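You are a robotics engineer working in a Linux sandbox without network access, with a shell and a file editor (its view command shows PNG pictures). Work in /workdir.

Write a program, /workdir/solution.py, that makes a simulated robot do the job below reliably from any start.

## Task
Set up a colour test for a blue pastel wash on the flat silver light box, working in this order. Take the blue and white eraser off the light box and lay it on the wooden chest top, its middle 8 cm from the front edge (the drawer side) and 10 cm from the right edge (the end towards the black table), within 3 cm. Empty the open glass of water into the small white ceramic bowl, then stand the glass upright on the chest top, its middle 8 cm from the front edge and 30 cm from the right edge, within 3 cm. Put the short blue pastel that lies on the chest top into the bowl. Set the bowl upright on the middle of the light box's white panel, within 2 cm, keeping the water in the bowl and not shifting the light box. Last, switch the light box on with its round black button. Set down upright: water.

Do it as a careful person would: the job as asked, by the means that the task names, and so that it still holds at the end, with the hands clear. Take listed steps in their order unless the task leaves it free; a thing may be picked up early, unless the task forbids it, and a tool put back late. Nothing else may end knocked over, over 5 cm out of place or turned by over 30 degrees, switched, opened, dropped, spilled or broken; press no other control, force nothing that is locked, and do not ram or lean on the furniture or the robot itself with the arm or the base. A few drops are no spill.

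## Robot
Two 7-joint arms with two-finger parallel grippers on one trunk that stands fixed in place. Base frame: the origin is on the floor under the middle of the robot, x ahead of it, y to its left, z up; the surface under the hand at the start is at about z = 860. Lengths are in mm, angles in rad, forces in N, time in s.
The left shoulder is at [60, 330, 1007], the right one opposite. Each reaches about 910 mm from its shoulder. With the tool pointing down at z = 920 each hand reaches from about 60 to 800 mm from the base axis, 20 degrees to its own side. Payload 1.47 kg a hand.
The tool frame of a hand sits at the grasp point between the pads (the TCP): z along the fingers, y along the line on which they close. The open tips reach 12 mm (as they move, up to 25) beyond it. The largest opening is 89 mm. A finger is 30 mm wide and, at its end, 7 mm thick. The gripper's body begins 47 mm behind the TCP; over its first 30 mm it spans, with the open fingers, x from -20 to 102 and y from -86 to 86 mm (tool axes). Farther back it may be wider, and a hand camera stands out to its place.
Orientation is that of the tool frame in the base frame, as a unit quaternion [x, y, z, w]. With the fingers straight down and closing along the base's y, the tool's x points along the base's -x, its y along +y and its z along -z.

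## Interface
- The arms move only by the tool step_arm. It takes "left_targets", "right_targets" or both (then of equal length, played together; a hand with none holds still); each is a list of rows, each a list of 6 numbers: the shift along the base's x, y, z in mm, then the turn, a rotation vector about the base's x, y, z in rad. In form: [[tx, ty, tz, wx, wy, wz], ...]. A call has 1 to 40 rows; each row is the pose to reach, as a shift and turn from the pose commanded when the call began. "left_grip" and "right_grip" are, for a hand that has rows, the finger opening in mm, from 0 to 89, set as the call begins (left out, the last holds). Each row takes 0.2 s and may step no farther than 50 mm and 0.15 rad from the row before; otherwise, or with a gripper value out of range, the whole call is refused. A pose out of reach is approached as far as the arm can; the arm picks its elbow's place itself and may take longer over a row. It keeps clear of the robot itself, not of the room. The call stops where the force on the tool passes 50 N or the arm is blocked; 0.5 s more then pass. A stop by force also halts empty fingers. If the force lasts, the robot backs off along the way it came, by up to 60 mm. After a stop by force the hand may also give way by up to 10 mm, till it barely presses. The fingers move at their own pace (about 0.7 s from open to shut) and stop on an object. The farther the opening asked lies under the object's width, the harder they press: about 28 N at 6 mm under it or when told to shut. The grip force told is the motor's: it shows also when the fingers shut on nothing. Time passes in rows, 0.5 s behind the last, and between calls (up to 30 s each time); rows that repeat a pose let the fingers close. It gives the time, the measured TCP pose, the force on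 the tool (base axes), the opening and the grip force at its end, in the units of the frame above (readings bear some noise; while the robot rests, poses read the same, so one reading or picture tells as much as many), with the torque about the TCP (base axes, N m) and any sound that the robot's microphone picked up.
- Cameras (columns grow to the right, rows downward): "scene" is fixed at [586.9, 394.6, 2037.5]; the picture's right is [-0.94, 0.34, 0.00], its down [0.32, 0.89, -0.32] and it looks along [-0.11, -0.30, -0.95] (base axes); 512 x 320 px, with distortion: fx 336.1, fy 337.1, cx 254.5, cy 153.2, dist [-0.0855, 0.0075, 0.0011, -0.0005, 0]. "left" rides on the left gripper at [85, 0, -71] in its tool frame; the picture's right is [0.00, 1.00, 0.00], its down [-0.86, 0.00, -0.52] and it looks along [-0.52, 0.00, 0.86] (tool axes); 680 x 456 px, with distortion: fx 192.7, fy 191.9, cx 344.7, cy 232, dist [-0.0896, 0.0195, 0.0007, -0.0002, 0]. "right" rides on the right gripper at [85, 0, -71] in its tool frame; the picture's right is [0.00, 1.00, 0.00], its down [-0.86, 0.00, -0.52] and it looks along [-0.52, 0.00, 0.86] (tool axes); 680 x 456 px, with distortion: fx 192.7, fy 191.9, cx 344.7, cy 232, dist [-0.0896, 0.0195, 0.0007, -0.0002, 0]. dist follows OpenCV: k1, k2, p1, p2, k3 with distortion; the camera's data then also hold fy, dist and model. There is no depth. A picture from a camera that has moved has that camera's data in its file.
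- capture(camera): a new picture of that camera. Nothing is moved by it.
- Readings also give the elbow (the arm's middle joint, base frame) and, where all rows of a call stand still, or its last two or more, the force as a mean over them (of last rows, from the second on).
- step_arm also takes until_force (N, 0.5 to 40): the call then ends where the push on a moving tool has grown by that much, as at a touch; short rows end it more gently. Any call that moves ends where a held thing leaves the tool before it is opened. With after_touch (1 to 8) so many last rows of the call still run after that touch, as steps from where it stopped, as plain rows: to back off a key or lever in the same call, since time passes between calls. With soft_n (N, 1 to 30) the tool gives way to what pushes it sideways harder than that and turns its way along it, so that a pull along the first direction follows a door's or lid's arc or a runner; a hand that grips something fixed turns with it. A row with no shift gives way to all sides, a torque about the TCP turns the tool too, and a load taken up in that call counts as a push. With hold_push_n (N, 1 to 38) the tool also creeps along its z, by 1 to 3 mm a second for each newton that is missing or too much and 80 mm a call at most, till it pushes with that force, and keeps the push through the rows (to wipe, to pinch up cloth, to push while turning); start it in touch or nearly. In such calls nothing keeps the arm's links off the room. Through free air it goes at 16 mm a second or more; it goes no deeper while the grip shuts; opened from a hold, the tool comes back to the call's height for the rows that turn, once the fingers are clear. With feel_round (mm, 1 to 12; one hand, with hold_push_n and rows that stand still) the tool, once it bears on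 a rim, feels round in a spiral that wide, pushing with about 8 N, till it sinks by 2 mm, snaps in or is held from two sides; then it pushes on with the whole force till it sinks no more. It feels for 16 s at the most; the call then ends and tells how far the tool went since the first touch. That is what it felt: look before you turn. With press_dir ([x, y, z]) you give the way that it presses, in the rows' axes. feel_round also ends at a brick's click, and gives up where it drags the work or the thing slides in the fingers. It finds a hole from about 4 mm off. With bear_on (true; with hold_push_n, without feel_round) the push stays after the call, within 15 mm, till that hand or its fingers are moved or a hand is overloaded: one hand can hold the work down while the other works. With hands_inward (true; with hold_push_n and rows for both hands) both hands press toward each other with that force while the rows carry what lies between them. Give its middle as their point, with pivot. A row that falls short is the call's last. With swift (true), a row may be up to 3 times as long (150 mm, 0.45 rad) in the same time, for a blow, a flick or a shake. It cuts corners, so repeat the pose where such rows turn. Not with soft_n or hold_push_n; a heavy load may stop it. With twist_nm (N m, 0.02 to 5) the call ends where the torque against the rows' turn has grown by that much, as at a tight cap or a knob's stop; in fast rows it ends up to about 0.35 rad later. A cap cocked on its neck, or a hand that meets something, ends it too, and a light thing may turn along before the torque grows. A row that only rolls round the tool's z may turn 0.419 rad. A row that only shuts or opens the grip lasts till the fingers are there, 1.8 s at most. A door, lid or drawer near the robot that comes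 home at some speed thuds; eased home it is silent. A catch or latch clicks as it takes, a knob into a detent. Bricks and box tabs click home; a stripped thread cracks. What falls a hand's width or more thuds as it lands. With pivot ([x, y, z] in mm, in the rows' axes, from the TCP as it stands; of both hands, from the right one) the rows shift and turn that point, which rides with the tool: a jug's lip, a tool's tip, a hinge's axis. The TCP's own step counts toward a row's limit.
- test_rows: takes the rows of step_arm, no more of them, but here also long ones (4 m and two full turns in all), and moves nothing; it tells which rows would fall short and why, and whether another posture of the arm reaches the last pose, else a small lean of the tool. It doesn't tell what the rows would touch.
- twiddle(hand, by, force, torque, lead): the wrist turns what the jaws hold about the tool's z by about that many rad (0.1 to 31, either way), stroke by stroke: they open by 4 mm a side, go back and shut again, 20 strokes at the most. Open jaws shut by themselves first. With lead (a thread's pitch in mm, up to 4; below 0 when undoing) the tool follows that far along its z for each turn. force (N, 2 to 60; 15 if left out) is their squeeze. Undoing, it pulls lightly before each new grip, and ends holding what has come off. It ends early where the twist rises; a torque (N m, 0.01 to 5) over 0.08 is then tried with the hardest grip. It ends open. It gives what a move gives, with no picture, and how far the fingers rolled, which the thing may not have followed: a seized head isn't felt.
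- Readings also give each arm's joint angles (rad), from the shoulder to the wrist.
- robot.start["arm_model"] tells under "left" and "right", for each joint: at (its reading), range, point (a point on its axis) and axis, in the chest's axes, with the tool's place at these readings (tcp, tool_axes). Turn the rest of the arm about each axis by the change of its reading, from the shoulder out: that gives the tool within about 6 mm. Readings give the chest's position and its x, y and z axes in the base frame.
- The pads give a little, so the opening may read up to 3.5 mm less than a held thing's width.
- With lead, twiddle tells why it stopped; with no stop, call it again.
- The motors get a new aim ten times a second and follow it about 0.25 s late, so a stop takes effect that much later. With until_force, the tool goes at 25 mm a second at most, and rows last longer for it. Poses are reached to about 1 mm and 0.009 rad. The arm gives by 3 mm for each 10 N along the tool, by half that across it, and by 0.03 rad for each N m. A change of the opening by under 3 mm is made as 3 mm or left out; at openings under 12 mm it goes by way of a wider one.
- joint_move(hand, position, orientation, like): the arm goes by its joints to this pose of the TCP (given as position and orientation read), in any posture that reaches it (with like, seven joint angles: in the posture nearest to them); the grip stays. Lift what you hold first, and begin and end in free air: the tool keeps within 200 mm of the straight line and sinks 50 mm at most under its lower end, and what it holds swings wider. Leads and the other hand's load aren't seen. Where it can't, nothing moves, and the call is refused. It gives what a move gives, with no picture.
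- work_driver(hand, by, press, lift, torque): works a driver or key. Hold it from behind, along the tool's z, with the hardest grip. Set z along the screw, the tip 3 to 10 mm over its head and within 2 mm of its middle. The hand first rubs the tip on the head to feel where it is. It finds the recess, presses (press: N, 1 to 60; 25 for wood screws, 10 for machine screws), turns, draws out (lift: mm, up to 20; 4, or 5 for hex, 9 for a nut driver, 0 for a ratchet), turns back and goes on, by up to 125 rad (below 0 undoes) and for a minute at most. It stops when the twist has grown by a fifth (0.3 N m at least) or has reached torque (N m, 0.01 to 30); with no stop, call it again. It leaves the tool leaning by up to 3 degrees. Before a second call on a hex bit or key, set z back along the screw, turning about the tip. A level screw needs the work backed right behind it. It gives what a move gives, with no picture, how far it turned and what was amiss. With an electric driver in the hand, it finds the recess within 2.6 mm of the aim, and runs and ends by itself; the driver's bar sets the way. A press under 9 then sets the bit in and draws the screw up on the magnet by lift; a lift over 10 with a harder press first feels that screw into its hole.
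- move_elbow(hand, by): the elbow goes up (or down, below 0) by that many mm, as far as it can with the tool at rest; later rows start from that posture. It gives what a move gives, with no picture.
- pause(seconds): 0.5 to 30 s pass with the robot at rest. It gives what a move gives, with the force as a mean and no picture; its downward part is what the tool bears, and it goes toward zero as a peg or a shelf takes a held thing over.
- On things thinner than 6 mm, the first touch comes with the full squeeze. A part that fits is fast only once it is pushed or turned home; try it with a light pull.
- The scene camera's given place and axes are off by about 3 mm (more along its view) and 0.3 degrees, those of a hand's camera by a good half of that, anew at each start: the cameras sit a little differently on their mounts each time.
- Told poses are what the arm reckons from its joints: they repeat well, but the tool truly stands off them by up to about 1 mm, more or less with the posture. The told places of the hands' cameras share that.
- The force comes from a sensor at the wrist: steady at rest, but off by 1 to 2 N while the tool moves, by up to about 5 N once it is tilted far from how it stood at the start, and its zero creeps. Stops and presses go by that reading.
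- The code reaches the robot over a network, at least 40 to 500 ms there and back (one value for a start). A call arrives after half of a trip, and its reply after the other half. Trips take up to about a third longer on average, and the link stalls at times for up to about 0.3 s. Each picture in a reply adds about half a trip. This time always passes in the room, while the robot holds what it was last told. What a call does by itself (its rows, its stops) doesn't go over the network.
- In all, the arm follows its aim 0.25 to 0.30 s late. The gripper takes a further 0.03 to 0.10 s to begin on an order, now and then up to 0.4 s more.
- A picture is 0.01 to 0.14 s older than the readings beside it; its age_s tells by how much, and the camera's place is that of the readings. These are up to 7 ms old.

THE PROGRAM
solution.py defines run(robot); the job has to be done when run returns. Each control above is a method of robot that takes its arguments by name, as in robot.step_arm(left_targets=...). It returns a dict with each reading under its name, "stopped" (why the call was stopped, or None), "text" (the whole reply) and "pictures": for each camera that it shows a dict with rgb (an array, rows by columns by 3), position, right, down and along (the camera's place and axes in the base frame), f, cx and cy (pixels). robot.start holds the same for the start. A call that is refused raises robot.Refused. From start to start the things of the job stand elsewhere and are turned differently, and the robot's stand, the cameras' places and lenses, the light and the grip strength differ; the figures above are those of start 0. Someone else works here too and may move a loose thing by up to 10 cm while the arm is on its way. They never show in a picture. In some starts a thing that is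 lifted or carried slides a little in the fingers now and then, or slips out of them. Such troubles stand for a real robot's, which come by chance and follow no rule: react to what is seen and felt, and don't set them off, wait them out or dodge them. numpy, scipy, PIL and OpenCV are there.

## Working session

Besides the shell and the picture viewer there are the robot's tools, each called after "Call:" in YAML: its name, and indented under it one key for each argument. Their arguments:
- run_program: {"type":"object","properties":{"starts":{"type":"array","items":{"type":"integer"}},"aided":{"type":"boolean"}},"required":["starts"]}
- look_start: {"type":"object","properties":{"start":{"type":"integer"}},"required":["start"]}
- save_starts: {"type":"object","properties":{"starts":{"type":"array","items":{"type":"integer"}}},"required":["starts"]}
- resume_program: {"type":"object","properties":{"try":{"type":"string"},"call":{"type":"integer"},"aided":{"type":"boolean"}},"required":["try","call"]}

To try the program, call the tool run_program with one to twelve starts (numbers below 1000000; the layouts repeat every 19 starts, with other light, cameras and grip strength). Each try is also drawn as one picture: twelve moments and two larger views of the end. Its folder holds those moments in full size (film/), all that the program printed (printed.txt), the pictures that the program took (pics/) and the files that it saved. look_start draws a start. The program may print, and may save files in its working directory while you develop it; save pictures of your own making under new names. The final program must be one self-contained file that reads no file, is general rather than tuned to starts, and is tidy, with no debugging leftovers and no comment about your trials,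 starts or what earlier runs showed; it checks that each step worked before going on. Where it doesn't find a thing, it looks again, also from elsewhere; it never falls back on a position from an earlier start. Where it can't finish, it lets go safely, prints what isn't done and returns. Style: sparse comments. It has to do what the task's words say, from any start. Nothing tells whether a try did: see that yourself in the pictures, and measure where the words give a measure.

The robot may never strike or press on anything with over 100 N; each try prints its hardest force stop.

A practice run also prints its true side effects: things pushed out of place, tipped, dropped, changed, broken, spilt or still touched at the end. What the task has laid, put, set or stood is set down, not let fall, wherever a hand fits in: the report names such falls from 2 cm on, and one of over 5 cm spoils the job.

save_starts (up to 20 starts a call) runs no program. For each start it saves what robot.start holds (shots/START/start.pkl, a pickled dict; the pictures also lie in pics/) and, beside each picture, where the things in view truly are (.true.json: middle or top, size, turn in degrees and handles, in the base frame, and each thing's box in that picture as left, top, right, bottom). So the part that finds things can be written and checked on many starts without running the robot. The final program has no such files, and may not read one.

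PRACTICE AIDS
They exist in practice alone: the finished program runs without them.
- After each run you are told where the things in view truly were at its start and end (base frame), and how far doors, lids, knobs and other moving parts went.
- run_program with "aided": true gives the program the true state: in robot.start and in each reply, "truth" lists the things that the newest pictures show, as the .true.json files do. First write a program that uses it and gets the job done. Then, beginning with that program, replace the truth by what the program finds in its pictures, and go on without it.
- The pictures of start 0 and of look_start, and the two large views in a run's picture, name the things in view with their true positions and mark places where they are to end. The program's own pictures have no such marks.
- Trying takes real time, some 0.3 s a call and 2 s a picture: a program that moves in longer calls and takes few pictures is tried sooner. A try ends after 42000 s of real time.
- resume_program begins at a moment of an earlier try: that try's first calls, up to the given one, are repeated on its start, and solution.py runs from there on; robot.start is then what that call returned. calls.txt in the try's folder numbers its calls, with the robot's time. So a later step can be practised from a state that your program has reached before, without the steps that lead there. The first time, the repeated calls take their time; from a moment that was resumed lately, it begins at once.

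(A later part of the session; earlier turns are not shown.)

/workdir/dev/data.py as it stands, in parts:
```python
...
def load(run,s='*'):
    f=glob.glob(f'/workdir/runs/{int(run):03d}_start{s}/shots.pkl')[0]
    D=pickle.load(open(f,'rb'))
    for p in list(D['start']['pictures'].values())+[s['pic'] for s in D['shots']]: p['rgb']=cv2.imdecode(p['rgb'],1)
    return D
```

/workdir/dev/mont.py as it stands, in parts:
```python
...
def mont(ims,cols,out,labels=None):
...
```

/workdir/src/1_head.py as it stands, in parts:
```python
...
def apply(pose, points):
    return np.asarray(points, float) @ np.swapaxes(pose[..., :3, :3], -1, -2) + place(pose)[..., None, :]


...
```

```bash
cd /workdir; cat src/4_job.py; cat dev/eyes_truth.py dev/hooks.py dev/data.py dev/truth.py dev/cam.py
```

```text
# ---------------------------------------------------------------- the job

def grasps(name):
    """Ways to take a thing: (width, opening to come with, [(cost, tool pose in the thing's frame)])."""
    if name == "glass":
        return [(2 * GLASS_RADIUS, WIDE_OPEN,
                 [(cost, turn("z", azimuth) @ shift(-1, 0, GLASS_HEIGHT - 21) @ pointing(0, lean))
                  for azimuth in compass(36) for cost, lean in ((0, 0.96), (0.8, 0.8), (2, 0.62))])]
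    if name == "bowl":
        wall = shift(2.5 - BOWL_RADIUS, 0, BOWL_HEIGHT)
        return [(5.0, 26.0, [(0, turn("z", azimuth) @ wall @ pointing(0, BOWL_FLARE, roll) @ shift(0, 0, -2))
                             for azimuth in compass(24) for roll in (np.pi / 2, -np.pi / 2)])]
    length, breadth, _ = SIZE[name]
    ways = []
    for extra, width, azimuths in ((0, breadth, (0, np.pi)), (1.5, length, (np.pi / 2, -np.pi / 2))):
        holds = [(extra + 3 * lean ** 2 + 8 * abs(cant),
                  shift(0, 0, 2.2 + (15 - 12 * abs(lean)) * abs(np.sin(lean)) + (width / 2 + 14) * abs(np.sin(cant)))
                  @ pointing(azimuth, lean) @ turn("x", cant) @ shift(12 * lean, 0, -tip_reach(width)))
                 for azimuth, lean, cant in product(azimuths, (0, 0.2, -0.2, 0.4, -0.4, 0.6, -0.6), (0, 0.12, -0.12))]
        ways.append((width, width + 20, holds))
    return ways


def load_balls(name, hold):
    """The outline of a held thing as balls in the tool frame."""
    if name == "glass":
        points, radius = np.vstack([ring(GLASS_RADIUS - 5, z, 12) for z in (5, 35, 65, 95)]), 5
    elif name == "bowl":
        points, radius = np.vstack([ring(BOWL_RADIUS - 4, 41, 24), ring(46, 18, 12), ring(32, 5, 12)]), 5
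    else:
        length, breadth, height = SIZE[name]
        points, radius = [(x * (length - height) / 2, y * (breadth - height) / 2, height / 2)
                          for x in (-1, 0, 1) for y in (-1, 1)], height / 2
    return np.c_[apply(np.linalg.inv(hold), points), np.full(len(points), radius)]


def pouring(bowl, hold, choice, tilts):
    """Tool poses that tip the glass over its lip, with the lip kept low over the bowl."""
    azimuth, lip, sweep, lift = choice
    facing = np.arctan2(hold[1, 2], hold[0, 2])
    short = 16.0
    poses = []
    for tilt in tilts:
        sag = max(0.0, np.cos(tilt)) * min(GLASS_HEIGHT, (BOWL_RADIUS + 6 - short) / max(np.sin(tilt), 0.01))
        poses.append(shift(place(bowl)) @ turn("z", azimuth + lip + sweep * tilt / POUR_TILT)
                     @ shift(-short, 0, BOWL_HEIGHT + lift + sag) @ turn("y", tilt)
                     @ shift(-GLASS_RADIUS, 0, -GLASS_HEIGHT) @ turn("z", -facing - lip) @ hold)
    return np.array(poses)


class Slipped(Exception):
    """The held thing has left the fingers."""


class Job:
    def __init__(self, robot):
        self.robot = robot
        state = dict(robot.start)
        self.arms = self.right, self.left = Arm(robot, "right", state), Arm(robot, "left", state)
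        self.room = Room()
        self.things = self.room.things
        self.eyes = Eyes(robot, self.arms, self.room)
        self.arm = self.held = self.hold = self.width = None

    # ---- moving with an empty hand

    def home(self, arm):
        return shift(arm.shoulder + (230, 0 if arm is self.left else -70, 280)) @ pointing(0, 0.4)

    def park(self, arm):
        home = self.home(arm)
        if np.allclose(arm.pose, home, atol=4) and np.allclose(arm.pose[:3, :3], home[:3, :3], atol=0.05):
            return
        options = [(0.002 * (TOP + 290 - z), through(arm.pose, *arm.swing(at_least(arm.pose, z), home)), None)
                   for z in TOP + np.array([290, 220, 150, 80])]
        plans = self.room.rank(arm, options, arm.opening)
        arm.play(plans[0].path if plans else options[0][1], 45, 0.13)
        posture = [arm.bearing(home) * arm.axes[0][2], -0.9, 0, 2.0, 0, 1.7, 0]
        try:
            arm.state.update(self.robot.joint_move(
                hand=arm.side, position=place(home).tolist(), like=[float(angle) for angle in posture],
                orientation=Rotation.from_matrix(home[:3, :3]).as_quat().tolist()))
        except self.robot.Refused:
            if np.linalg.norm(place(arm.pose) - place(home)) > 100:
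                raise

    def first_workable(self, plans, what):
        for plan in sorted(plans, key=lambda plan: plan.cost)[:12]:
            if plan.arm.can_follow(plan.path):
                return plan
        raise Stuck(f"found no clear way to {what}")

    def way_to(self, arm, pose):
        """Poses that lead an empty hand above the things and down to a pose."""
        now = arm.pose
        z = TOP + 200 if apart(now, pose) > 40 else TOP
        return [now, *arm.swing(at_least(now, z), at_least(pose, z)), pose]

    # ---- taking, carrying and setting down

    def plan_grasp(self, name, sequel):
        """The best grasp after which the sequel, which gives plans for what comes next, can be done too."""
        plans = []
        for arm, (width, opening, holds) in product(self.arms, grasps(name)):
            options = []
            for cost, hold in holds:
                grasp = self.things[name] @ hold
                options.append((cost, through(*self.way_to(arm, grasp @ shift(0, 0, -70)), grasp), (hold, width, opening)))
            plans += self.room.rank(arm, options, opening, ignore=[name] + self.under(name))
        plans.sort(key=lambda plan: plan.cost)
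        whole = []
        for count, plan in enumerate(plans[:40]):
            if whole and (count >= 10 or min(done.cost for done in whole) < plan.cost + 0.3):
                break
            after = sequel(plan.arm, plan.path[-1], plan.joints, *plan.choice[:2])
            if after:
                whole.append(plan._replace(cost=plan.cost + after[0].cost))
        return self.first_workable(whole, f"take the {name}")

    def under(self, name):
        return ["box"] if self.things[name][2, 3] > TOP + BOX_HEIGHT / 2 else []

    def take(self, name, sequel):
        for _ in range(6):
            plan = self.plan_grasp(name, sequel)
            arm, (hold, width, opening) = plan.arm, plan.choice
            self.park(self.left if arm is self.right else self.right)
            planned = self.things[name]
            if arm.play(self.way_to(arm, planned @ hold @ shift(0, 0, -70)), grip=opening):
                self.park(arm)
                self.find(name)
                continue
            if self.close_in(arm, name, hold):
                if -4 < arm.grip(max(width - 9, 0)) - width < 7:
                    self.arm, self.held, self.width = arm, name, arm.opening
                    self.hold = hold
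                    return
                arm.grip(opening)
                arm.play([arm.pose @ shift(0, 0, -70)], 15)
            if not self.eyes.look(arm, name):
                self.find(name)
        raise Stuck(f"could not take the {name}")

    def close_in(self, arm, name, hold):
        """Puts the open fingers round a thing, looking on the way; backs off where it is not as planned."""
        for gap in (70, 0):
            before = self.things[name]
            seen = self.eyes.look(arm, name)
            turned = abs(wrap(yaw_of(self.things[name]) - yaw_of(before)))
            if not seen or apart(before, self.things[name]) > 15 or turned > 0.5:
                return False
            if gap == 0 or (apart(before, self.things[name]) < 5 and turned < 0.15):
                break
            arm.play([self.things[name] @ hold @ shift(0, 0, -gap)], 15)
        grasp = self.things[name] @ hold
        arm.play([grasp @ shift(0, 0, -55 if name == "glass" else -32)], 15)
        arm.feel(place(grasp) - place(arm.pose), 2.5, 4.0)
        short = (place(grasp) - place(arm.pose)) @ grasp[:3, 2]
        self.eyes.look(arm, name)
        if short < 4 and apart(grasp, self.things[name] @ hold) < 8:
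            return True
        arm.play([grasp @ shift(0, 0, -70)], 15)
        return False

    def routes(self, start, end, hold):
        """Ways to carry a thing level from one tool pose to another, low and straight ones first."""
        under = np.linalg.inv(hold)
        first, last = start @ under, end @ under
        middle = resample(np.array([first, last]), [0.5])[0]
        across = np.cross(UP, place(last) - place(first))
        across /= max(np.linalg.norm(across), 1e-6)
        for (dear, height), aside in product(((0, 40), (0.5, 66), (2.5, 120), (3.5, 155)), (0, 45, -45, 100, -100)):
            if aside and apart(first, last) < 60:
                continue
            via = shift(aside * across) @ middle
            via[2, 3] = TOP + height if apart(first, last) >= 60 else max(TOP + height, first[2, 3], last[2, 3])
            depth, width, _ = place(np.linalg.inv(self.things["chest"]) @ via)
            stops = [first, at_least(first, TOP + height), via, at_least(last, TOP + height), last]
            yield dear + abs(aside) / 400 + 3 * (min(depth, width) < 45), [pose @ hold for pose in stops]

    def plan_carry(self, name, ends, arm, start, joints, hold, width, ignore=()):
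        """Plans that bring a held thing to one of the ends: (cost, tool poses to finish with, choice)."""
        load, ignore = load_balls(name, hold), [name, *ignore]
        options = [(cost + extra, through(*route, *poses[1:]), (route, choice))
                   for cost, poses, choice in ends for extra, route in self.routes(start, poses[0], hold)]
        return self.room.rank(arm, options, min(width + 16, WIDE_OPEN), joints, load, ignore)

    def plan_put(self, name, goal, arm, start, joints, hold, width):
        facing = yaw_of(start @ np.linalg.inv(hold))
        ends = [(0.1 * abs(by), [shift(place(goal) + 16 * UP) @ turn("z", facing + by) @ hold], None)
                for by in np.linspace(-2.1, 2.1, 15)]
        return self.plan_carry(name, ends, arm, start, joints, hold, width)

    def in_hand(self):
        return self.arm, self.arm.pose, self.arm.joints, self.hold, self.width

    def check_hold(self):
        if self.arm.opening < self.width - 3:
            self.held = None
            raise Slipped

    def carry(self, poses, step=22.0, angle=0.07):
        stop = self.arm.play(poses, step, angle)
        if stop:
            self.arm.load()
        self.check_hold()
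        if stop:
            raise Stuck(f"the arm stopped with the {self.held}: {stop}")

    def lower(self, depth):
        """Lowers the held thing till it bears on what is under it."""
        for _ in range(3):
            stop = self.arm.feel(-depth * UP, {"glass": 3.5, "bowl": 4.5}.get(self.held, 2.0))
            self.check_hold()
            if stop:
                return
        raise Stuck(f"felt nothing under the {self.held}")

    def release(self):
        arm, name = self.arm, self.held
        self.things[name] = shift(place(arm.pose @ np.linalg.inv(self.hold))) @ turn("z", yaw_of(arm.pose @ np.linalg.inv(self.hold)))
        self.held = None
        arm.grip(self.width + 16)
        arm.play([arm.pose @ shift(0, 0, -70)], 14)

    def put(self, goal):
        plan = self.first_workable(self.plan_put(self.held, goal, *self.in_hand()), f"set the {self.held} down")
        route, _ = plan.choice
        self.carry(route[1:2], 8)
        self.eyes.look(self.arm, self.held)
        self.carry(route[2:], 16 if self.held == "bowl" else 28)
        self.eyes.look(self.arm, self.held)
        self.lower(30)
        self.release()

    def settle(self, name, goal, within):
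        """Moves a thing to the pose that goal() gives, until it is seen to stand there."""
        for _ in range(6):
            try:
                if not self.held:
                    if apart(self.things[name], goal()) < within:
                        return
                    self.take(name, lambda *grasp: self.plan_put(name, goal(), *grasp))
                self.put(goal())
            except Slipped:
                self.clear_off()
            if not self.eyes.look(self.arm, name):
                self.find(name)
        raise Stuck(f"the {name} did not end up at its place")

    def clear_off(self):
        self.arm.grip(self.width + 16)
        self.arm.play([self.arm.pose @ shift(0, 0, -60)], 14)

    # ---- the steps

    def survey(self):
        self.eyes.start()
        for arm in self.arms:
            self.park(arm)
        self.find("all")

    def find(self, name):
        for arm in self.arms:
            self.park(arm)
        self.eyes.wide()
        for depth, width in ((150, 150), (300, 300), (130, 400)):
            view = raised(self.room.on_chest(depth - 36, width), 290) @ pointing(0, 0.54)
            self.right.play(self.right.swing(self.right.pose, view), 45, 0.13, grip=WIDE_OPEN)
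            self.eyes.look(self.right, name)
        self.park(self.right)
        view = raised(self.room.on_chest(140, 610), 290) @ pointing(0, 0.4)
        self.left.play(self.left.swing(self.left.pose, view), 45, 0.13, grip=WIDE_OPEN)
        self.eyes.look(self.left, name)

    def move_eraser(self):
        self.settle("eraser", lambda: self.room.on_chest(*FROM_EDGES["eraser"]), 18)

    def plan_pour(self, arm, start, joints, hold, width):
        facing = np.arctan2(start[1, 2], start[0, 2])
        tilts = np.linspace(0, POUR_TILT, 12)
        for styles in ([(0, 0)], [(0, 0.8), (0, -0.8), (0.6, 0), (-0.6, 0), (0.6, 1.6), (-0.6, -1.6)]):
            choices = [(facing + by, lip, sweep, lift)
                       for by in np.linspace(-1.2, 1.2, 9) for lip, sweep in styles for lift in (18, 32)]
            ends = [(0.1 * (choice[3] - 18) + len(styles) / 6, pouring(self.things["bowl"], hold, choice, tilts), choice)
                    for choice in choices]
            plans = self.plan_carry("glass", ends, arm, start, joints, hold, width)
            if plans:
                return plans
        return []

    def pour(self):
        plan = self.first_workable(self.plan_pour(*self.in_hand()), "pour")
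        route, choice = plan.choice
        self.carry(route[1:2], 8)
        self.eyes.look(self.arm, "bowl")
        self.carry(route[2:], 18)
        self.eyes.look(self.arm, "bowl")
        full = self.arm.load()
        tipping = lambda a, b: pouring(self.things["bowl"], self.hold, choice, np.linspace(a, b, 20))
        self.carry(tipping(0, 0.7), 10, 0.05)
        self.eyes.look(self.arm, "bowl")
        self.carry(tipping(0.7, POUR_TILT), 10, 0.017)
        print("tipped", self.arm.load(1.5), self.arm.load(1.5))
        self.eyes.look(self.arm, "bowl")
        self.carry(tipping(POUR_TILT, 0), 20, 0.1)
        print("poured", full - self.arm.load())

    def empty_glass(self):
        self.take("glass", self.plan_pour)
        self.pour()

    def stand_glass(self):
        self.settle("glass", lambda: self.room.on_chest(*FROM_EDGES["glass"]), 18)

    def sink_pastel(self):
        over = lambda: raised(self.things["bowl"], BOWL_HEIGHT)
        self.take("pastel", lambda *grasp: self.plan_put("pastel", over(), *grasp))
        plan = self.first_workable(self.plan_put("pastel", over(), *self.in_hand()), "reach the bowl")
        self.carry(plan.choice[0][1:])
        self.eyes.look(self.arm, "bowl")
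        self.carry([raised(self.arm.pose, -35)], 8)
        self.lower(30)
        self.release()
        self.eyes.look(self.arm, "pastel")

    def move_bowl(self):
        self.settle("bowl", lambda: self.things["box"] @ shift(9, 0, 0), 11)

    def switch_on(self):
        plans = []
        for arm in self.arms:
            presses = [self.things["button"] @ pointing(azimuth, 0) @ shift(0, 0, -tip_reach(0)) for azimuth in compass(12)]
            options = [(0, through(*self.way_to(arm, raised(press, 70)), press), press) for press in presses]
            plans += self.room.rank(arm, options, 0, ignore=["box"])
        plan = self.first_workable(plans, "reach the button")
        arm = plan.arm
        self.park(self.left if arm is self.right else self.right)
        arm.play(self.way_to(arm, raised(plan.choice, 70)), grip=0)
        self.eyes.look(arm, "button")
        self.eyes.wide()
        arm.play([raised(plan.choice, 8)], 15)
        arm.feel(-14 * UP, 8, 1.0)
        arm.play([raised(plan.choice, 70)], 15)
        self.eyes.look(arm, "button")
        self.eyes.wide()


def run(robot):
    job = Job(robot)
    steps = [job.survey, job.move_eraser, job.empty_glass, job.stand_glass, job.sink_pastel, job.move_bowl, job.switch_on]
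    for step in steps:
        print("STEP", step.__name__)
        step()
        if not job.held:
            for arm in job.arms:
                job.park(arm)
            job.eyes.look(job.right, None)
    job.eyes.wide()

NAMES={'eraser':'eraser','water jar':'glass','small bowl':'bowl','cobalt pastel':'pastel'}
class Eyes:
    def __init__(s,robot,arms,room): s.robot,s.arms,s.room=robot,arms,room
    def use(s,r):
        th=s.room.things
        for t in r['truth']:
            n=t['name']
            if n in NAMES:
                k=NAMES[n]; y=np.radians(t['yaw']) if k in SIZE else 0
                if k in th and k in SIZE: y=yaw_of(th[k])+wrap(2*(y-yaw_of(th[k])))/2
                if k in th and k not in SIZE: y=yaw_of(th[k])
                th[k]=shift(*t['centre'][:2],t['foot_top_z'][0])@turn('z',y)
            if n=='chest top':
                th['chest']=shift(np.array(t['top'])+[-264,-430,0]); s.room.chest_size=(520,860)
                s.room.bystanders=[(*place(s.room.on_chest(380,230))[:2],37,992),(*place(s.room.on_chest(380,90))[:2],52,1086)]
            if n=='light box': th['box']=shift(*t['centre'][:2],882)
            if n=='light box power button': th['button']=shift(*t['centre'][:2],884)
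    def start(s): s.use(s.robot.start)
    def look(s,arm,name): s.use(s.robot.capture(camera=arm.side)); return True
    def wide(s):
        for c in('scene','left'): s.use(s.robot.capture(camera=c))


# ---- development hooks
import pickle, time, sys, traceback
_run = run
class Spy:
    def __init__(s, robot):
        s._r=robot; s.start=robot.start; s.Refused=robot.Refused; s.shots=[]; s.state={k:v for k,v in robot.start.items() if k not in('pictures','arm_model')}; s.T={}; s.tm={}; s.log=open('log.txt','w')
        s.note(robot.start)
    def note(s,r):
        for t in r.get('truth') or []:
            o=s.T.get(t['name'])
            if o and 'tilt' in t and (np.linalg.norm(np.subtract(o['centre'],t['centre']))>2.5 or abs(o['tilt']-t['tilt'])>1):
                print('     TRUE',t['name'],t['centre'],'yaw',t['yaw'],'tilt',t['tilt'],file=s.log)
            s.T[t['name']]=t
    def __getattr__(s,name):
        def call(**kw):
            t0=time.time(); stack='/'.join(f.name for f in traceback.extract_stack()[5:-1] if f.name not in('send','play','<lambda>'))
            try: r=getattr(s._r,name)(**kw)
            except s.Refused as e:
                print('REFUSED',name,stack,e,file=s.log); raise
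            s.tm[name]=s.tm.get(name,0)+time.time()-t0
            s.n=getattr(s,'__dict__').get('n',0)+1
            if name=='capture':
                s.note(r); p=dict(r['pictures'][kw['camera']]); p['rgb']=cv2.imencode('.png',p['rgb'])[1]
                s.shots.append(dict(cam=kw['camera'],pic=p,stack=stack,state=dict(s.state),truth=dict(s.T),fresh=[t['name'] for t in r.get('truth') or []],call=s.n))
                print(s.n,'  shot',len(s.shots)-1,kw['camera'],stack,file=s.log)
            elif name=='test_rows':
                if 'short' in r['text']: print(s.n,'  test',r['text'],file=s.log)
            else:
                s.state.update({k:v for k,v in r.items() if k not in('pictures','truth')})
                h=kw.get('hand') or ('left' if 'left_targets' in kw else 'right' if 'right_targets' in kw else s.__dict__.get('h','right')); s.h=h
                extra=[l for l in r['text'].split('\n') if not l.startswith(('t:','left_','right_','chest')) and 'allow a turn' not in l]
                print(s.n,'t',r['t'],stack,h[0],r[h+'_position'],'F',r[h+'_wrist_force'],'M',r[h+'_moment'],'w',r[h+'_gripper_width'],r[h+'_gripper_force'],'q',np.round(r[h+'_joint angles'],1).tolist(),' '.join(extra)[:170],file=s.log); s.note(r)
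            s.log.flush()
            return r
        return call
def run(robot):
    spy=Spy(robot); t0=time.time(); c0=time.process_time()
    try: _run(spy)
    finally:
        st=dict(robot.start); st['pictures']={c:dict(p,rgb=cv2.imencode('.png',p['rgb'])[1]) for c,p in st['pictures'].items()}
        pickle.dump(dict(start=st,shots=spy.shots),open('shots.pkl','wb'))
        print('real %.0f s, cpu %.0f s, %d shots'%(time.time()-t0,time.process_time()-c0,len(spy.shots)),{k:round(v) for k,v in spy.tm.items()})
import pickle,cv2,glob,numpy as np
from mont import mont
def load(run,s='*'):
    f=glob.glob(f'/workdir/runs/{int(run):03d}_start{s}/shots.pkl')[0]
    D=pickle.load(open(f,'rb'))
    for p in list(D['start']['pictures'].values())+[s['pic'] for s in D['shots']]: p['rgb']=cv2.imdecode(p['rgb'],1)
    return D
import json,glob,pickle
def truth(s):
    T={}
    for f in glob.glob(f'/workdir/shots/{s}/pics/*.true.json'):
        for t in json.load(open(f))['things']: T[t['name']]=t
    return T
def start(s): return pickle.load(open(f'/workdir/shots/{s}/start.pkl','rb'))
import numpy as np, cv2
def project(pic,P):
    d=np.asarray(P,float)-pic['position']
    z=np.maximum(d@pic['along'],1e-3); x=d@pic['right']/z; y=d@pic['down']/z
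    k1,k2,p1,p2,k3=pic['dist']; r=x*x+y*y; g=1+r*(k1+r*(k2+r*k3))
    return np.stack([pic['cx']+pic['f']*(x*g+2*p1*x*y+p2*(r+2*x*x)),pic['cy']+pic['fy']*(y*g+p1*(r+2*y*y)+2*p2*x*y)],-1)
def plane(pic,o,u,v,ur,vr,s=0.3,grid=20):
    a,b=np.meshgrid(np.arange(ur[0],ur[1],s),np.arange(vr[0],vr[1],s))
    P=np.array(o)+a[...,None]*np.array(u)+b[...,None]*np.array(v)
    m=project(pic,P).astype(np.float32)
    im=cv2.remap(pic['rgb'],m[...,0],m[...,1],cv2.INTER_CUBIC)
    if grid:
        for g in range(-2000,2000,grid):
            if ur[0]<g<ur[1]: x=int((g-ur[0])/s); im[::3,x]=(255,0,0); cv2.putText(im,str(g),(x-12,im.shape[0]-4),0,0.38,(255,255,0),1)
            if vr[0]<g<vr[1]: y=int((g-vr[0])/s); im[y,::3]=(255,0,0); cv2.putText(im,str(g),(0,y),0,0.38,(255,255,0),1)
    return im
```

```bash
cd /workdir; cut -c1-260 runs/008_start12/log.txt | tail -45; ls runs/008_start12 runs/008_start12/*/
```

```text
7 t 18.2 survey/find r [433.6, -169.2, 1149.7] F [0.6, 0.1, -0.4] M [0.0, 0.05, -0.01] w 88.7 0.1 q [-0.2, -0.7, 0.5, 2.2, 0.2, 1.0, 0.2] 
8   shot 2 right survey/find/look
9 t 20.9 survey/find r [584.5, -20.0, 1150.6] F [0.8, 0.3, -0.5] M [-0.04, 0.07, -0.02] w 88.7 0.1 q [-0.3, 0.2, 1.1, 1.5, -0.6, 1.1, 0.9] 
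10   shot 3 right survey/find/look
11 t 23.6 survey/find r [413.7, 79.6, 1149.5] F [0.8, 0.4, -0.3] M [-0.06, 0.08, -0.03] w 88.7 0.2 q [-0.3, -0.1, 1.3, 1.7, -0.4, 1.2, 1.1] 
12   shot 4 right survey/find/look
13 t 27.6 survey/find/park r [290.0, -399.9, 1287.1] F [0.6, 0.5, -0.5] M [-0.07, 0.05, -0.03] w 88.7 0.1 q [0.1, -0.9, -0.2, 1.9, -0.1, 1.7, -0.1] 
14 t 28.7 survey/find/park r [290.2, -399.8, 1286.4] F [0.6, 0.3, -0.5] M [-0.05, 0.06, -0.02] w 88.7 0.0 q [-0.2, -0.8, -0.1, 1.9, 0.0, 1.7, -0.2] 
15 t 31.1 survey/find l [460.7, 289.8, 1149.3] F [0.2, -0.2, -0.1] M [0.02, 0.01, 0.02] w 88.7 0.0 q [-0.0, -0.6, 0.1, 2.2, 0.0, 1.1, 0.1] 
16   shot 5 left survey/find/look
17 t 33.6 park l [288.7, 330.0, 1286.6] F [0.3, -0.2, -0.1] M [0.03, 0.03, 0.01] w 88.7 0.1 q [-0.0, -0.9, 0.0, 1.9, 0.0, 1.7, -0.0] 
18 t 34.5 park l [290.0, 329.5, 1286.7] F [0.1, -0.1, 0.2] M [0.02, 0.01, 0.0] w 88.7 0.1 q [-0.0, -0.9, 0.0, 1.9, 0.0, 1.7, -0.0] 
19   shot 6 right look
21 t 43.7 move_eraser/settle/take l [519.1, 290.7, 979.6] F [-0.2, -0.3, 0.1] M [0.04, -0.03, 0.0] w 42.5 0.0 q [0.4, -0.0, -0.3, 2.0, -0.0, 1.1, -1.5] 
22   shot 7 left move_eraser/settle/take/close_in/look
23 t 45.9 move_eraser/settle/take/close_in l [518.9, 289.8, 942.1] F [0.0, -0.3, 0.3] M [0.04, 0.0, 0.0] w 42.5 0.1 q [0.4, -0.0, -0.3, 2.1, -0.0, 1.0, -1.5] 
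24 t 48.4 move_eraser/settle/take/close_in/feel l [518.8, 290.1, 909.1] F [-0.1, -0.2, 0.3] M [0.03, -0.02, 0.01] w 42.5 0.1 q [0.3, 0.0, -0.3, 2.2, 0.0, 0.9, -1.5] 
25   shot 8 left move_eraser/settle/take/close_in/look
26 t 50.3 move_eraser/settle/take/grip l [519.0, 290.2, 910.2] F [-0.1, -0.1, 0.5] M [0.02, -0.02, 0.0] w 22.0 19.8 q [0.3, 0.0, -0.3, 2.2, 0.0, 0.9, -1.5] 
28 t 52.8 move_eraser/settle/put/carry l [519.2, 289.9, 927.7] F [-0.2, -0.4, -0.2] M [0.05, -0.02, 0.01] w 22.0 19.6 q [0.3, 0.0, -0.3, 2.1, 0.0, 1.0, -1.5] 
     TRUE eraser [520.0, 290.0, 905.0] yaw -90.0 tilt 0
29   shot 9 left move_eraser/settle/put/look
30 t 58.3 move_eraser/settle/put/carry l [400.3, -220.1, 903.0] F [0.0, -0.2, 0.0] M [0.03, -0.01, 0.0] w 22.0 19.5 q [0.9, 0.7, 0.1, 1.3, -0.1, 1.2, -0.5] 
     TRUE eraser [400.0, -220.0, 881.0] yaw -90.0 tilt 0
31   shot 10 left move_eraser/settle/put/look
32 t 61.3 move_eraser/settle/put/lower/feel l [400.2, -220.2, 888.3] F [-0.1, -0.4, 0.7] M [0.06, -0.05, 0.0] w 22.0 19.9 q [0.9, 0.7, 0.1, 1.3, -0.1, 1.2, -0.5] stopped in row 10 (left hand): the force on the tool changed by as much as was asked; the commande
     TRUE eraser [400.0, -220.0, 866.0] yaw -90.0 tilt 0
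33 t 62.8 move_eraser/settle/put/release/grip l [400.2, -220.2, 888.3] F [-0.1, -0.2, 0.3] M [0.02, -0.02, 0.0] w 38.0 0.2 q [0.9, 0.7, 0.1, 1.3, -0.1, 1.2, -0.5] 
34 t 65.3 move_eraser/settle/put/release l [399.6, -219.4, 958.2] F [-0.1, -0.2, 0.0] M [0.03, -0.03, 0.0] w 38.0 0.0 q [0.9, 0.6, 0.1, 1.2, -0.1, 1.3, -0.5] 
35   shot 11 left move_eraser/settle/look
36 t 70.1 park l [289.9, 329.8, 1286.7] F [0.5, -0.5, 0.1] M [0.06, 0.07, 0.03] w 38.0 0.1 q [0.6, -0.9, -0.1, 1.9, -0.3, 1.8, 0.3] 
37 t 71.6 park l [290.5, 330.1, 1286.5] F [0.1, -0.2, 0.0] M [0.02, 0.01, 0.01] w 38.0 0.0 q [-0.0, -0.9, -0.0, 1.9, 0.0, 1.7, -0.0] 
38   shot 12 right look
40 t 104.8 empty_glass/take r [602.5, 43.1, 978.5] F [0.7, 0.4, -0.2] M [-0.04, 0.04, -0.08] w 88.7 0.0 q [-1.4, -1.0, 1.8, 1.6, 0.1, 0.8, 1.3] 
41   shot 13 right empty_glass/take/close_in/look
42 t 106.5 empty_glass/take/close_in r [612.8, 37.1, 971.3] F [0.8, 0.3, -0.3] M [-0.06, 0.03, -0.08] w 88.7 0.2 q [-1.4, -1.1, 1.8, 1.6, 0.1, 0.8, 1.3] 
43 t 110.0 empty_glass/take/close_in/feel r [652.4, 14.5, 939.0] F [0.7, 0.5, -0.1] M [-0.05, 0.05, -0.09] w 88.7 0.0 q [-1.6, -1.1, 1.9, 1.6, 0.1, 0.7, 1.3] 
44   shot 14 right empty_glass/take/close_in/look
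45 t 112.3 empty_glass/take/grip r [652.3, 14.1, 938.9] F [0.8, 0.6, -0.2] M [-0.08, 0.07, -0.09] w 72.4 20.4 q [-1.6, -1.1, 1.9, 1.6, 0.1, 0.7, 1.3] 
47 t 116.4 empty_glass/pour/carry r [652.4, 14.7, 1004.5] F [0.7, 0.1, -2.7] M [-0.03, 0.03, -0.06] w 71.3 19.8 q [-1.5, -1.0, 1.8, 1.5, 0.1, 0.8, 1.2] 
     TRUE water jar [654.0, 13.0, 946.0] yaw 174.0 tilt 0
48   shot 15 right empty_glass/pour/look
49 t 120.3 empty_glass/pour/carry r [518.7, -149.1, 1003.5] F [0.1, 0.1, -2.2] M [0.0, 0.02, -0.02] w 67.7 19.0 q [-1.2, -1.0, 1.6, 1.9, 0.1, 1.1, 1.5] 
     TRUE water jar [515.0, -142.0, 937.0] yaw 141.0 tilt 13
     TRUE small bowl [528.0, -229.0, 883.0] yaw 62.0 tilt 0
runs/008_start12:
calls.txt
film
film.png
log.txt
pics
printed.txt
shots.pkl
solution.py

runs/008_start12/film/:
00_0s.png
01_14s.png
02_15s.png
03_28s.png
04_34s.png
05_46s.png
06_51s.png
07_65s.png
08_72s.png
09_105s.png
10_112s.png
11_120s.png

runs/008_start12/pics/:
000_left.json
000_left.png
000_right.json
000_right.png
000_scene.json
000_scene.png
007_scene.json
007_scene.png
008_left.json
008_left.png
010_right.json
010_right.png
013_right.json
013_right.png
015_right.json
015_right.png
020_left.json
020_left.png
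024_right.json
024_right.png
028_left.json
028_left.png
032_left.json
032_left.png
037_left.json
037_left.png
040_left.json
040_left.png
045_left.json
045_left.png
049_right.json
049_right.png
054_right.json
054_right.png
057_right.json
057_right.png
062_right.json
062_right.png
```

```bash
cd /workdir; grep -n -E "TRUE|shot|stopp|REFUSED" runs/008_start11/log.txt | cut -c1-200 | head -120
```

```text
5:5   shot 0 scene survey/find/wide
6:6   shot 1 left survey/find/wide
8:8   shot 2 right survey/find/look
10:10   shot 3 right survey/find/look
12:12   shot 4 right survey/find/look
16:16   shot 5 left survey/find/look
19:19   shot 6 right look
21:22   shot 7 left move_eraser/settle/take/close_in/look
23:     TRUE eraser [567.0, 342.0, 888.0] yaw -93.0 tilt 0
25:25   shot 8 left move_eraser/settle/take/close_in/look
27:27   shot 9 left move_eraser/settle/take/look
29:30   shot 10 left move_eraser/settle/take/close_in/look
32:33   shot 11 left move_eraser/settle/take/close_in/look
35:     TRUE eraser [567.0, 342.0, 905.0] yaw -93.0 tilt 0
36:37   shot 12 left move_eraser/settle/put/look
38:     TRUE eraser [399.0, -221.0, 880.0] yaw -162.0 tilt 0
39:39   shot 13 left move_eraser/settle/put/look
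40:40 t 84.8 move_eraser/settle/put/lower/feel l [399.7, -221.0, 888.5] F [0.6, -0.1, 0.2] M [-0.01, 0.08, 0.01] w 22.1 27.9 q [0.9, 0.7, 0.2, 1.3, -0.1, 1.2, -1.7] stopped in row 10 (left hand): the 
41:     TRUE eraser [399.0, -221.0, 866.0] yaw -162.0 tilt 0
44:43   shot 14 left move_eraser/settle/look
47:46   shot 15 right look
49:49   shot 16 right empty_glass/take/close_in/look
52:52   shot 17 right empty_glass/take/close_in/look
55:     TRUE water jar [601.0, -29.0, 976.0] yaw -87.0 tilt 0
56:56   shot 18 right empty_glass/pour/look
58:     TRUE water jar [482.0, -198.0, 975.0] yaw -122.0 tilt 0
59:58   shot 19 right empty_glass/pour/look
62:     TRUE water jar [475.0, -176.0, 968.0] yaw -129.0 tilt 40
63:61   shot 20 right empty_glass/pour/look
65:     TRUE water jar [476.0, -178.0, 959.0] yaw -149.0 tilt 73
67:     TRUE water jar [482.0, -198.0, 973.0] yaw -178.0 tilt 106
70:66   shot 21 right empty_glass/pour/look
72:     TRUE water jar [482.0, -198.0, 974.0] yaw -121.0 tilt 0
75:     TRUE water jar [481.0, -197.0, 977.0] yaw -121.0 tilt 0
76:71   shot 22 right stand_glass/settle/put/look
78:     TRUE water jar [400.0, -21.0, 925.0] yaw -121.0 tilt 0
79:73   shot 23 right stand_glass/settle/put/look
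80:74 t 197.0 stand_glass/settle/put/lower/feel r [400.0, -19.7, 938.9] F [0.5, -0.1, 0.4] M [0.08, 0.05, -0.08] w 72.8 27.7 q [-1.1, -1.2, 1.7, 1.6, 0.3, 1.6, 1.7] stopped in row 10 (right hand): the
81:     TRUE water jar [400.0, -21.0, 910.0] yaw -121.0 tilt 0
84:77   shot 24 right stand_glass/settle/look
87:80   shot 25 right look
89:83   shot 26 right sink_pastel/take/close_in/look
92:86   shot 27 right sink_pastel/take/close_in/look
94:     TRUE cobalt pastel [487.0, -159.0, 869.0] yaw -2.0 tilt 16
96:     TRUE cobalt pastel [481.0, -160.0, 866.0] yaw -7.0 tilt 0
98:90   shot 28 right sink_pastel/take/look
101:94   shot 29 right sink_pastel/take/close_in/look
104:97   shot 30 right sink_pastel/take/close_in/look
105:98 t 249.8 sink_pastel/take/grip r [484.1, -154.7, 896.3] F [0.7, -0.1, 0.7] M [0.01, 0.08, -0.02] w 14.8 0.1 q [0.3, 0.1, 0.2, 2.1, -0.2, 1.0, 2.3] stopped in row 3 (right hand): the held thing l
107:     TRUE cobalt pastel [475.0, -157.0, 867.0] yaw 3.0 tilt 26
109:101   shot 31 right sink_pastel/take/look
112:105   shot 32 right sink_pastel/take/close_in/look
115:108   shot 33 right sink_pastel/take/close_in/look
118:     TRUE cobalt pastel [497.0, -248.0, 930.0] yaw 3.0 tilt 26
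119:112   shot 34 right sink_pastel/look
121:     TRUE cobalt pastel [497.0, -248.0, 895.0] yaw 3.0 tilt 26
122:114 t 278.3 sink_pastel/lower/feel r [496.3, -248.3, 892.8] F [0.2, -0.4, 0.5] M [0.08, 0.02, 0.01] w 28.8 27.3 q [0.2, 0.0, 0.0, 2.3, 0.0, 0.9, 1.7] stopped in row 13 (right hand): the force on t
123:     TRUE cobalt pastel [497.0, -248.0, 874.0] yaw 3.0 tilt 26
126:117   shot 35 right sink_pastel/look
129:120   shot 36 right look
131:123   shot 37 right move_bowl/settle/take/close_in/look
134:126   shot 38 right move_bowl/settle/take/close_in/look
137:     TRUE small bowl [497.0, -248.0, 924.0] yaw -81.0 tilt 0
138:     TRUE cobalt pastel [498.0, -246.0, 915.0] yaw 3.0 tilt 26
139:130   shot 39 right move_bowl/settle/put/look
141:     TRUE small bowl [538.0, 291.0, 922.0] yaw -81.0 tilt 1
142:     TRUE cobalt pastel [539.0, 291.0, 913.0] yaw 4.0 tilt 1
143:132   shot 40 right move_bowl/settle/put/look
144:133 t 323.2 move_bowl/settle/put/lower/feel r [524.3, 234.6, 928.2] F [0.3, -0.6, -1.3] M [-0.06, 0.04, 0.01] w 7.3 28.0 q [0.7, 0.8, 0.3, 1.1, -0.1, 1.0, 1.1] stopped in row 13 (right hand): the 
145:     TRUE small bowl [538.0, 291.0, 905.0] yaw -81.0 tilt 1
146:     TRUE cobalt pastel [539.0, 291.0, 896.0] yaw 3.0 tilt 1
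149:136   shot 41 right move_bowl/settle/look
152:139   shot 42 right look
154:142   shot 43 left switch_on/look
155:143   shot 44 scene switch_on/wide
156:144   shot 45 left switch_on/wide
160:148   shot 46 left switch_on/look
161:149   shot 47 scene switch_on/wide
162:150   shot 48 left switch_on/wide
165:153   shot 49 right look
166:154   shot 50 scene wide
167:155   shot 51 left wide
```

```bash
cd /workdir; sed -n '19,27p;87,124p' runs/008_start11/log.txt | sed 's/ q \[[^]]*\]//' | cut -c1-300; grep -h "grip r" runs/00[78]*/log.txt | grep empty_glass | sed 's/.* w //' | cut -c1-12
```

```text
19   shot 6 right look
21 t 48.0 move_eraser/settle/take l [519.0, 290.3, 980.1] F [0.1, -0.2, -0.2] M [0.04, 0.01, 0.0] w 42.3 0.0 
22   shot 7 left move_eraser/settle/take/close_in/look
23 t 50.6 move_eraser/settle/take/close_in l [518.6, 289.7, 940.8] F [-0.3, 0.2, 0.2] M [-0.03, -0.05, 0.0] w 42.3 0.1 
     TRUE eraser [567.0, 342.0, 888.0] yaw -93.0 tilt 0
24 t 53.1 move_eraser/settle/take/close_in/feel l [518.8, 289.8, 910.1] F [0.3, 0.0, 0.0] M [0.0, 0.04, 0.0] w 42.3 0.1 
25   shot 8 left move_eraser/settle/take/close_in/look
26 t 56.2 move_eraser/settle/take/close_in l [519.2, 289.7, 980.6] F [0.1, -0.5, -0.1] M [0.07, 0.0, 0.0] w 42.3 0.1 
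27   shot 9 left move_eraser/settle/take/look
80   shot 25 right look
82 t 216.7 sink_pastel/take r [490.2, -142.6, 958.3] F [0.2, -0.4, 0.0] M [0.05, 0.02, -0.01] w 49.6 0.1 
83   shot 26 right sink_pastel/take/close_in/look
84 t 219.3 sink_pastel/take/close_in r [489.1, -150.5, 921.7] F [0.6, 0.1, 0.2] M [0.0, 0.09, -0.02] w 49.6 0.1 
85 t 222.1 sink_pastel/take/close_in/feel r [488.3, -156.0, 890.1] F [0.3, -0.4, 0.1] M [0.05, 0.05, -0.02] w 49.6 0.1 
86   shot 27 right sink_pastel/take/close_in/look
87 t 224.6 sink_pastel/take/grip r [491.1, -155.0, 896.7] F [1.8, 0.1, 9.8] M [0.02, 0.09, -0.01] w 17.6 4.5 
     TRUE cobalt pastel [487.0, -159.0, 869.0] yaw -2.0 tilt 16
88 t 227.0 sink_pastel/take/grip r [491.5, -155.3, 896.4] F [0.4, -0.3, 0.4] M [0.05, 0.05, -0.02] w 49.6 0.0 
     TRUE cobalt pastel [481.0, -160.0, 866.0] yaw -7.0 tilt 0
89 t 229.5 sink_pastel/take r [490.2, -143.2, 959.2] F [0.3, 0.3, 0.2] M [-0.04, 0.03, -0.01] w 49.6 0.1 
90   shot 28 right sink_pastel/take/look
91   test left hand would fall short: row 13, 14, 15, 16, 17, 18, 19, 20, 21, 22, 23, 24 (row 13: the arm would meet the other arm; short by 7.0 mm and 0.017 rad; no clear posture reaches the last pose from here; it does with the tool turned by [-0.07, -0.506, 0.105] rad about the base axes)
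93 t 241.5 sink_pastel/take r [483.0, -143.3, 958.0] F [0.3, 0.0, 0.3] M [0.0, 0.03, -0.01] w 49.6 0.1 
94   shot 29 right sink_pastel/take/close_in/look
95 t 244.1 sink_pastel/take/close_in r [481.8, -152.2, 920.9] F [0.4, -0.5, 0.2] M [0.08, 0.06, -0.01] w 49.6 0.0 
96 t 246.6 sink_pastel/take/close_in/feel r [481.0, -156.8, 890.5] F [0.6, -0.2, 0.3] M [0.04, 0.09, -0.01] w 49.6 0.0 
97   shot 30 right sink_pastel/take/close_in/look
98 t 249.8 sink_pastel/take/grip r [484.1, -154.7, 896.3] F [0.7, -0.1, 0.7] M [0.01, 0.08, -0.02] w 14.8 0.1 stopped in row 3 (right hand): the held thing left the tool; the commanded pose is now the measured one
99 t 251.5 sink_pastel/take/grip r [484.1, -154.7, 896.8] F [0.0, -0.3, 0.1] M [0.04, -0.01, 0.0] w 49.3 0.0 
     TRUE cobalt pastel [475.0, -157.0, 867.0] yaw 3.0 tilt 26
100 t 253.9 sink_pastel/take r [485.3, -140.9, 965.2] F [0.4, -0.3, -0.1] M [0.04, 0.07, -0.02] w 49.3 0.1 
101   shot 31 right sink_pastel/take/look
102   test right hand would fall short: row 20, 21, 22, 23, 24 (row 20: joint 7 at its end (1 is at the shoulder); short by 1.0 mm and 1.03 rad; another posture of the arm reaches the last pose)
104 t 260.4 sink_pastel/take r [475.5, -157.7, 955.9] F [0.6, -0.2, 0.2] M [0.03, 0.08, 0.0] w 49.3 0.0 
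105   shot 32 right sink_pastel/take/close_in/look
106 t 263.2 sink_pastel/take/close_in r [474.5, -156.1, 916.9] F [0.1, -0.2, 0.0] M [0.03, 0.01, 0.01] w 49.3 0.1 
107 t 265.7 sink_pastel/take/close_in/feel r [474.5, -157.8, 885.4] F [0.3, 0.1, 0.2] M [-0.02, 0.04, 0.01] w 49.3 0.0 
108   shot 33 right sink_pastel/take/close_in/look
109 t 268.2 sink_pastel/take/grip r [474.6, -157.8, 885.9] F [0.4, 0.1, 0.0] M [-0.02, 0.05, 0.01] w 28.8 27.3 
111 t 271.9 sink_pastel/carry r [496.4, -248.6, 949.3] F [0.4, -0.5, 0.2] M [0.08, 0.04, 0.01] w 28.8 28.0 
     TRUE cobalt pastel [497.0, -248.0, 930.0] yaw 3.0 tilt 26
112   shot 34 right sink_pastel/look
113 t 274.9 sink_pastel/carry r [496.0, -248.2, 914.5] F [0.7, -0.3, 0.3] M [0.05, 0.1, 0.0] w 28.8 27.1 
     TRUE cobalt pastel [497.0, -248.0, 895.0] yaw 3.0 tilt 26
114 t 278.3 sink_pastel/lower/feel r [496.3, -248.3, 892.8] F [0.2, -0.4, 0.5] M [0.08, 0.02, 0.01] w 28.8 27.3 stopped in row 13 (right hand): the force on the tool changed by as much as was asked; the commanded pose now lies on the row's line, as far along as the tool got
     TRUE cobalt pastel [497.0, -248.0, 874.0] yaw 3.0 tilt 26
115 t 280.0 sink_pastel/release/grip r [496.4, -248.3, 892.8] F [0.2, -0.4, 0.1] M [0.06, 0.03, 0.0] w 44.8 0.1 
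72.9 27.5 q 
72.5 22.5 q 
73.5 23.2 q 
72.8 27.4 q 
72.4 20.4 q 
74.0 20.4 q 
73.7 23.2 q 
72.8 27.7 q 
73.6 23.4 q 
73.6 23.2 q 
73.3 27.4 q 
```

View /workdir/runs/008_start12/film/11_120s.png

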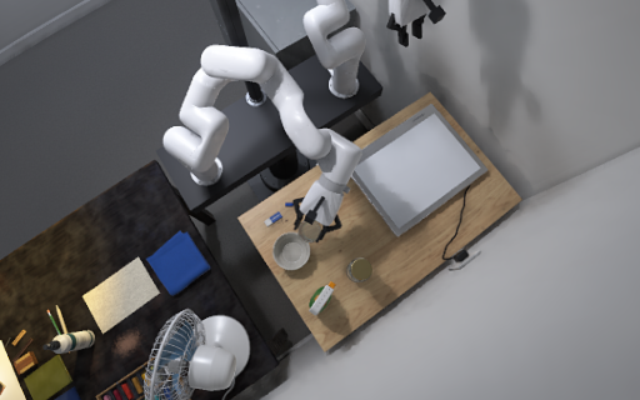

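```bash
cd /workdir; cat > dev/inhand.py <<'E'
import sys,glob,pickle,numpy as np
from scipy.spatial.transform import Rotation as R
N={'eraser':'eraser','glass':'water jar','pastel':'cobalt pastel','bowl':'small bowl'}
for f in sorted(glob.glob(f'runs/{sys.argv[1]}_*/shots.pkl')):
    D=pickle.load(open(f,'rb')); ref={}; out={}
    for s in D['shots']:
        st=s['stack']; n=[k for k in N if k in st.split('/')[0]]
        if not n or s['cam']=='scene': continue
        n=n[0]; h=s['cam']; t=s['truth'][N[n]]
        loc=R.from_quat(s['state'][h+'_orientation']).inv().apply(np.array(t['centre'])-s['state'][h+'_position'])
        if 'close_in' in st: ref[n]=loc
        elif s['state'][h+'_gripper_force']>5: out.setdefault(n,[]).append(round(np.linalg.norm(loc-ref[n]))); g=s['state'][h+'_gripper_force']
    print(f.split('/')[1],g,out)
E
python dev/inhand.py '00[78]'; cd dev; python - <<'E'
from data import *
D=load(8,12)
mont([cv2.resize(D['shots'][i]['pic']['rgb'],None,fx=1,fy=1) for i in (13,14,15)]+[load(8,11)['shots'][18]['pic']['rgb']],2,'a.png',['12 pre','12 grasp','12 lifted','11 lifted'])
E
cat mont.py
```

```text
007_start1 27.9 {'eraser': [1, 1], 'glass': [1, 0, 0, 1, 0, 0], 'pastel': [1], 'bowl': [1, 1]}
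007_start2 27.9 {'eraser': [1, 1], 'glass': [0, 1, 0, 1, 1, 0], 'pastel': [0], 'bowl': [1, 4]}
007_start3 27.7 {'eraser': [1, 1], 'glass': [1, 1, 1, 1, 1, 1], 'pastel': [1], 'bowl': [2, 2]}
008_start11 28.5 {'eraser': [1, 1], 'glass': [0, 1, 0, 1, 1, 1], 'pastel': [1], 'bowl': [1, 3]}
008_start12 19.8 {'eraser': [2, 1], 'glass': [30]}
008_start13 28.1 {'eraser': [1, 1], 'glass': [1, 6, 6, 7, 6, 6], 'pastel': [0], 'bowl': [1, 5]}
008_start15 23.9 {'eraser': [1, 1], 'glass': [1, 1, 1, 1, 2, 1], 'pastel': [1], 'bowl': [1, 2]}
008_start16 21.8 {'eraser': [1, 1], 'glass': [1, 1, 1, 1, 1, 1], 'pastel': [2], 'bowl': [1, 0]}
008_start17 24.0 {'eraser': [1, 1], 'glass': [1, 1, 1, 1, 3, 3], 'pastel': [1], 'bowl': [1, 1]}
008_start4 27.7 {'eraser': [1, 1], 'glass': [1, 1, 0, 1, 1, 0], 'pastel': [1], 'bowl': [2, 2]}
008_start5 28.5 {'eraser': [1, 2], 'glass': [0, 1, 2, 3, 2, 1], 'pastel': [1], 'bowl': [2, 2]}
008_start6 24.8 {'eraser': [1, 1], 'glass': [1, 1, 1, 0, 3, 2], 'pastel': [1], 'bowl': [2, 2]}
008_start7 27.5 {'eraser': [0, 6], 'glass': [1, 1, 1, 0, 2, 2], 'pastel': [1], 'bowl': [1, 1]}
008_start8 27.5 {'eraser': [0, 1], 'glass': [2, 1, 2, 1, 1, 1], 'pastel': [1], 'bowl': [1, 1]}
008_start9 27.8 {'eraser': [0, 1], 'glass': [2, 1, 1, 2, 1, 1], 'pastel': [0], 'bowl': [2, 2]}
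import sys,cv2,numpy as np
def mont(ims,cols,out,labels=None):
    h=max(i.shape[0] for i in ims); w=max(i.shape[1] for i in ims)
    rows=(len(ims)+cols-1)//cols
    M=np.zeros((rows*h,cols*w,3),np.uint8)
    for k,i in enumerate(ims):
        if i.ndim==2: i=np.dstack([i]*3)
        y,x=k//cols*h,k%cols*w
        M[y:y+i.shape[0],x:x+i.shape[1]]=np.clip(i,0,255)
        cv2.putText(M,str(labels[k] if labels else k),(x+4,y+14),0,0.5,(255,0,0),1)
    cv2.imwrite(out,M[:,:,::-1])
```

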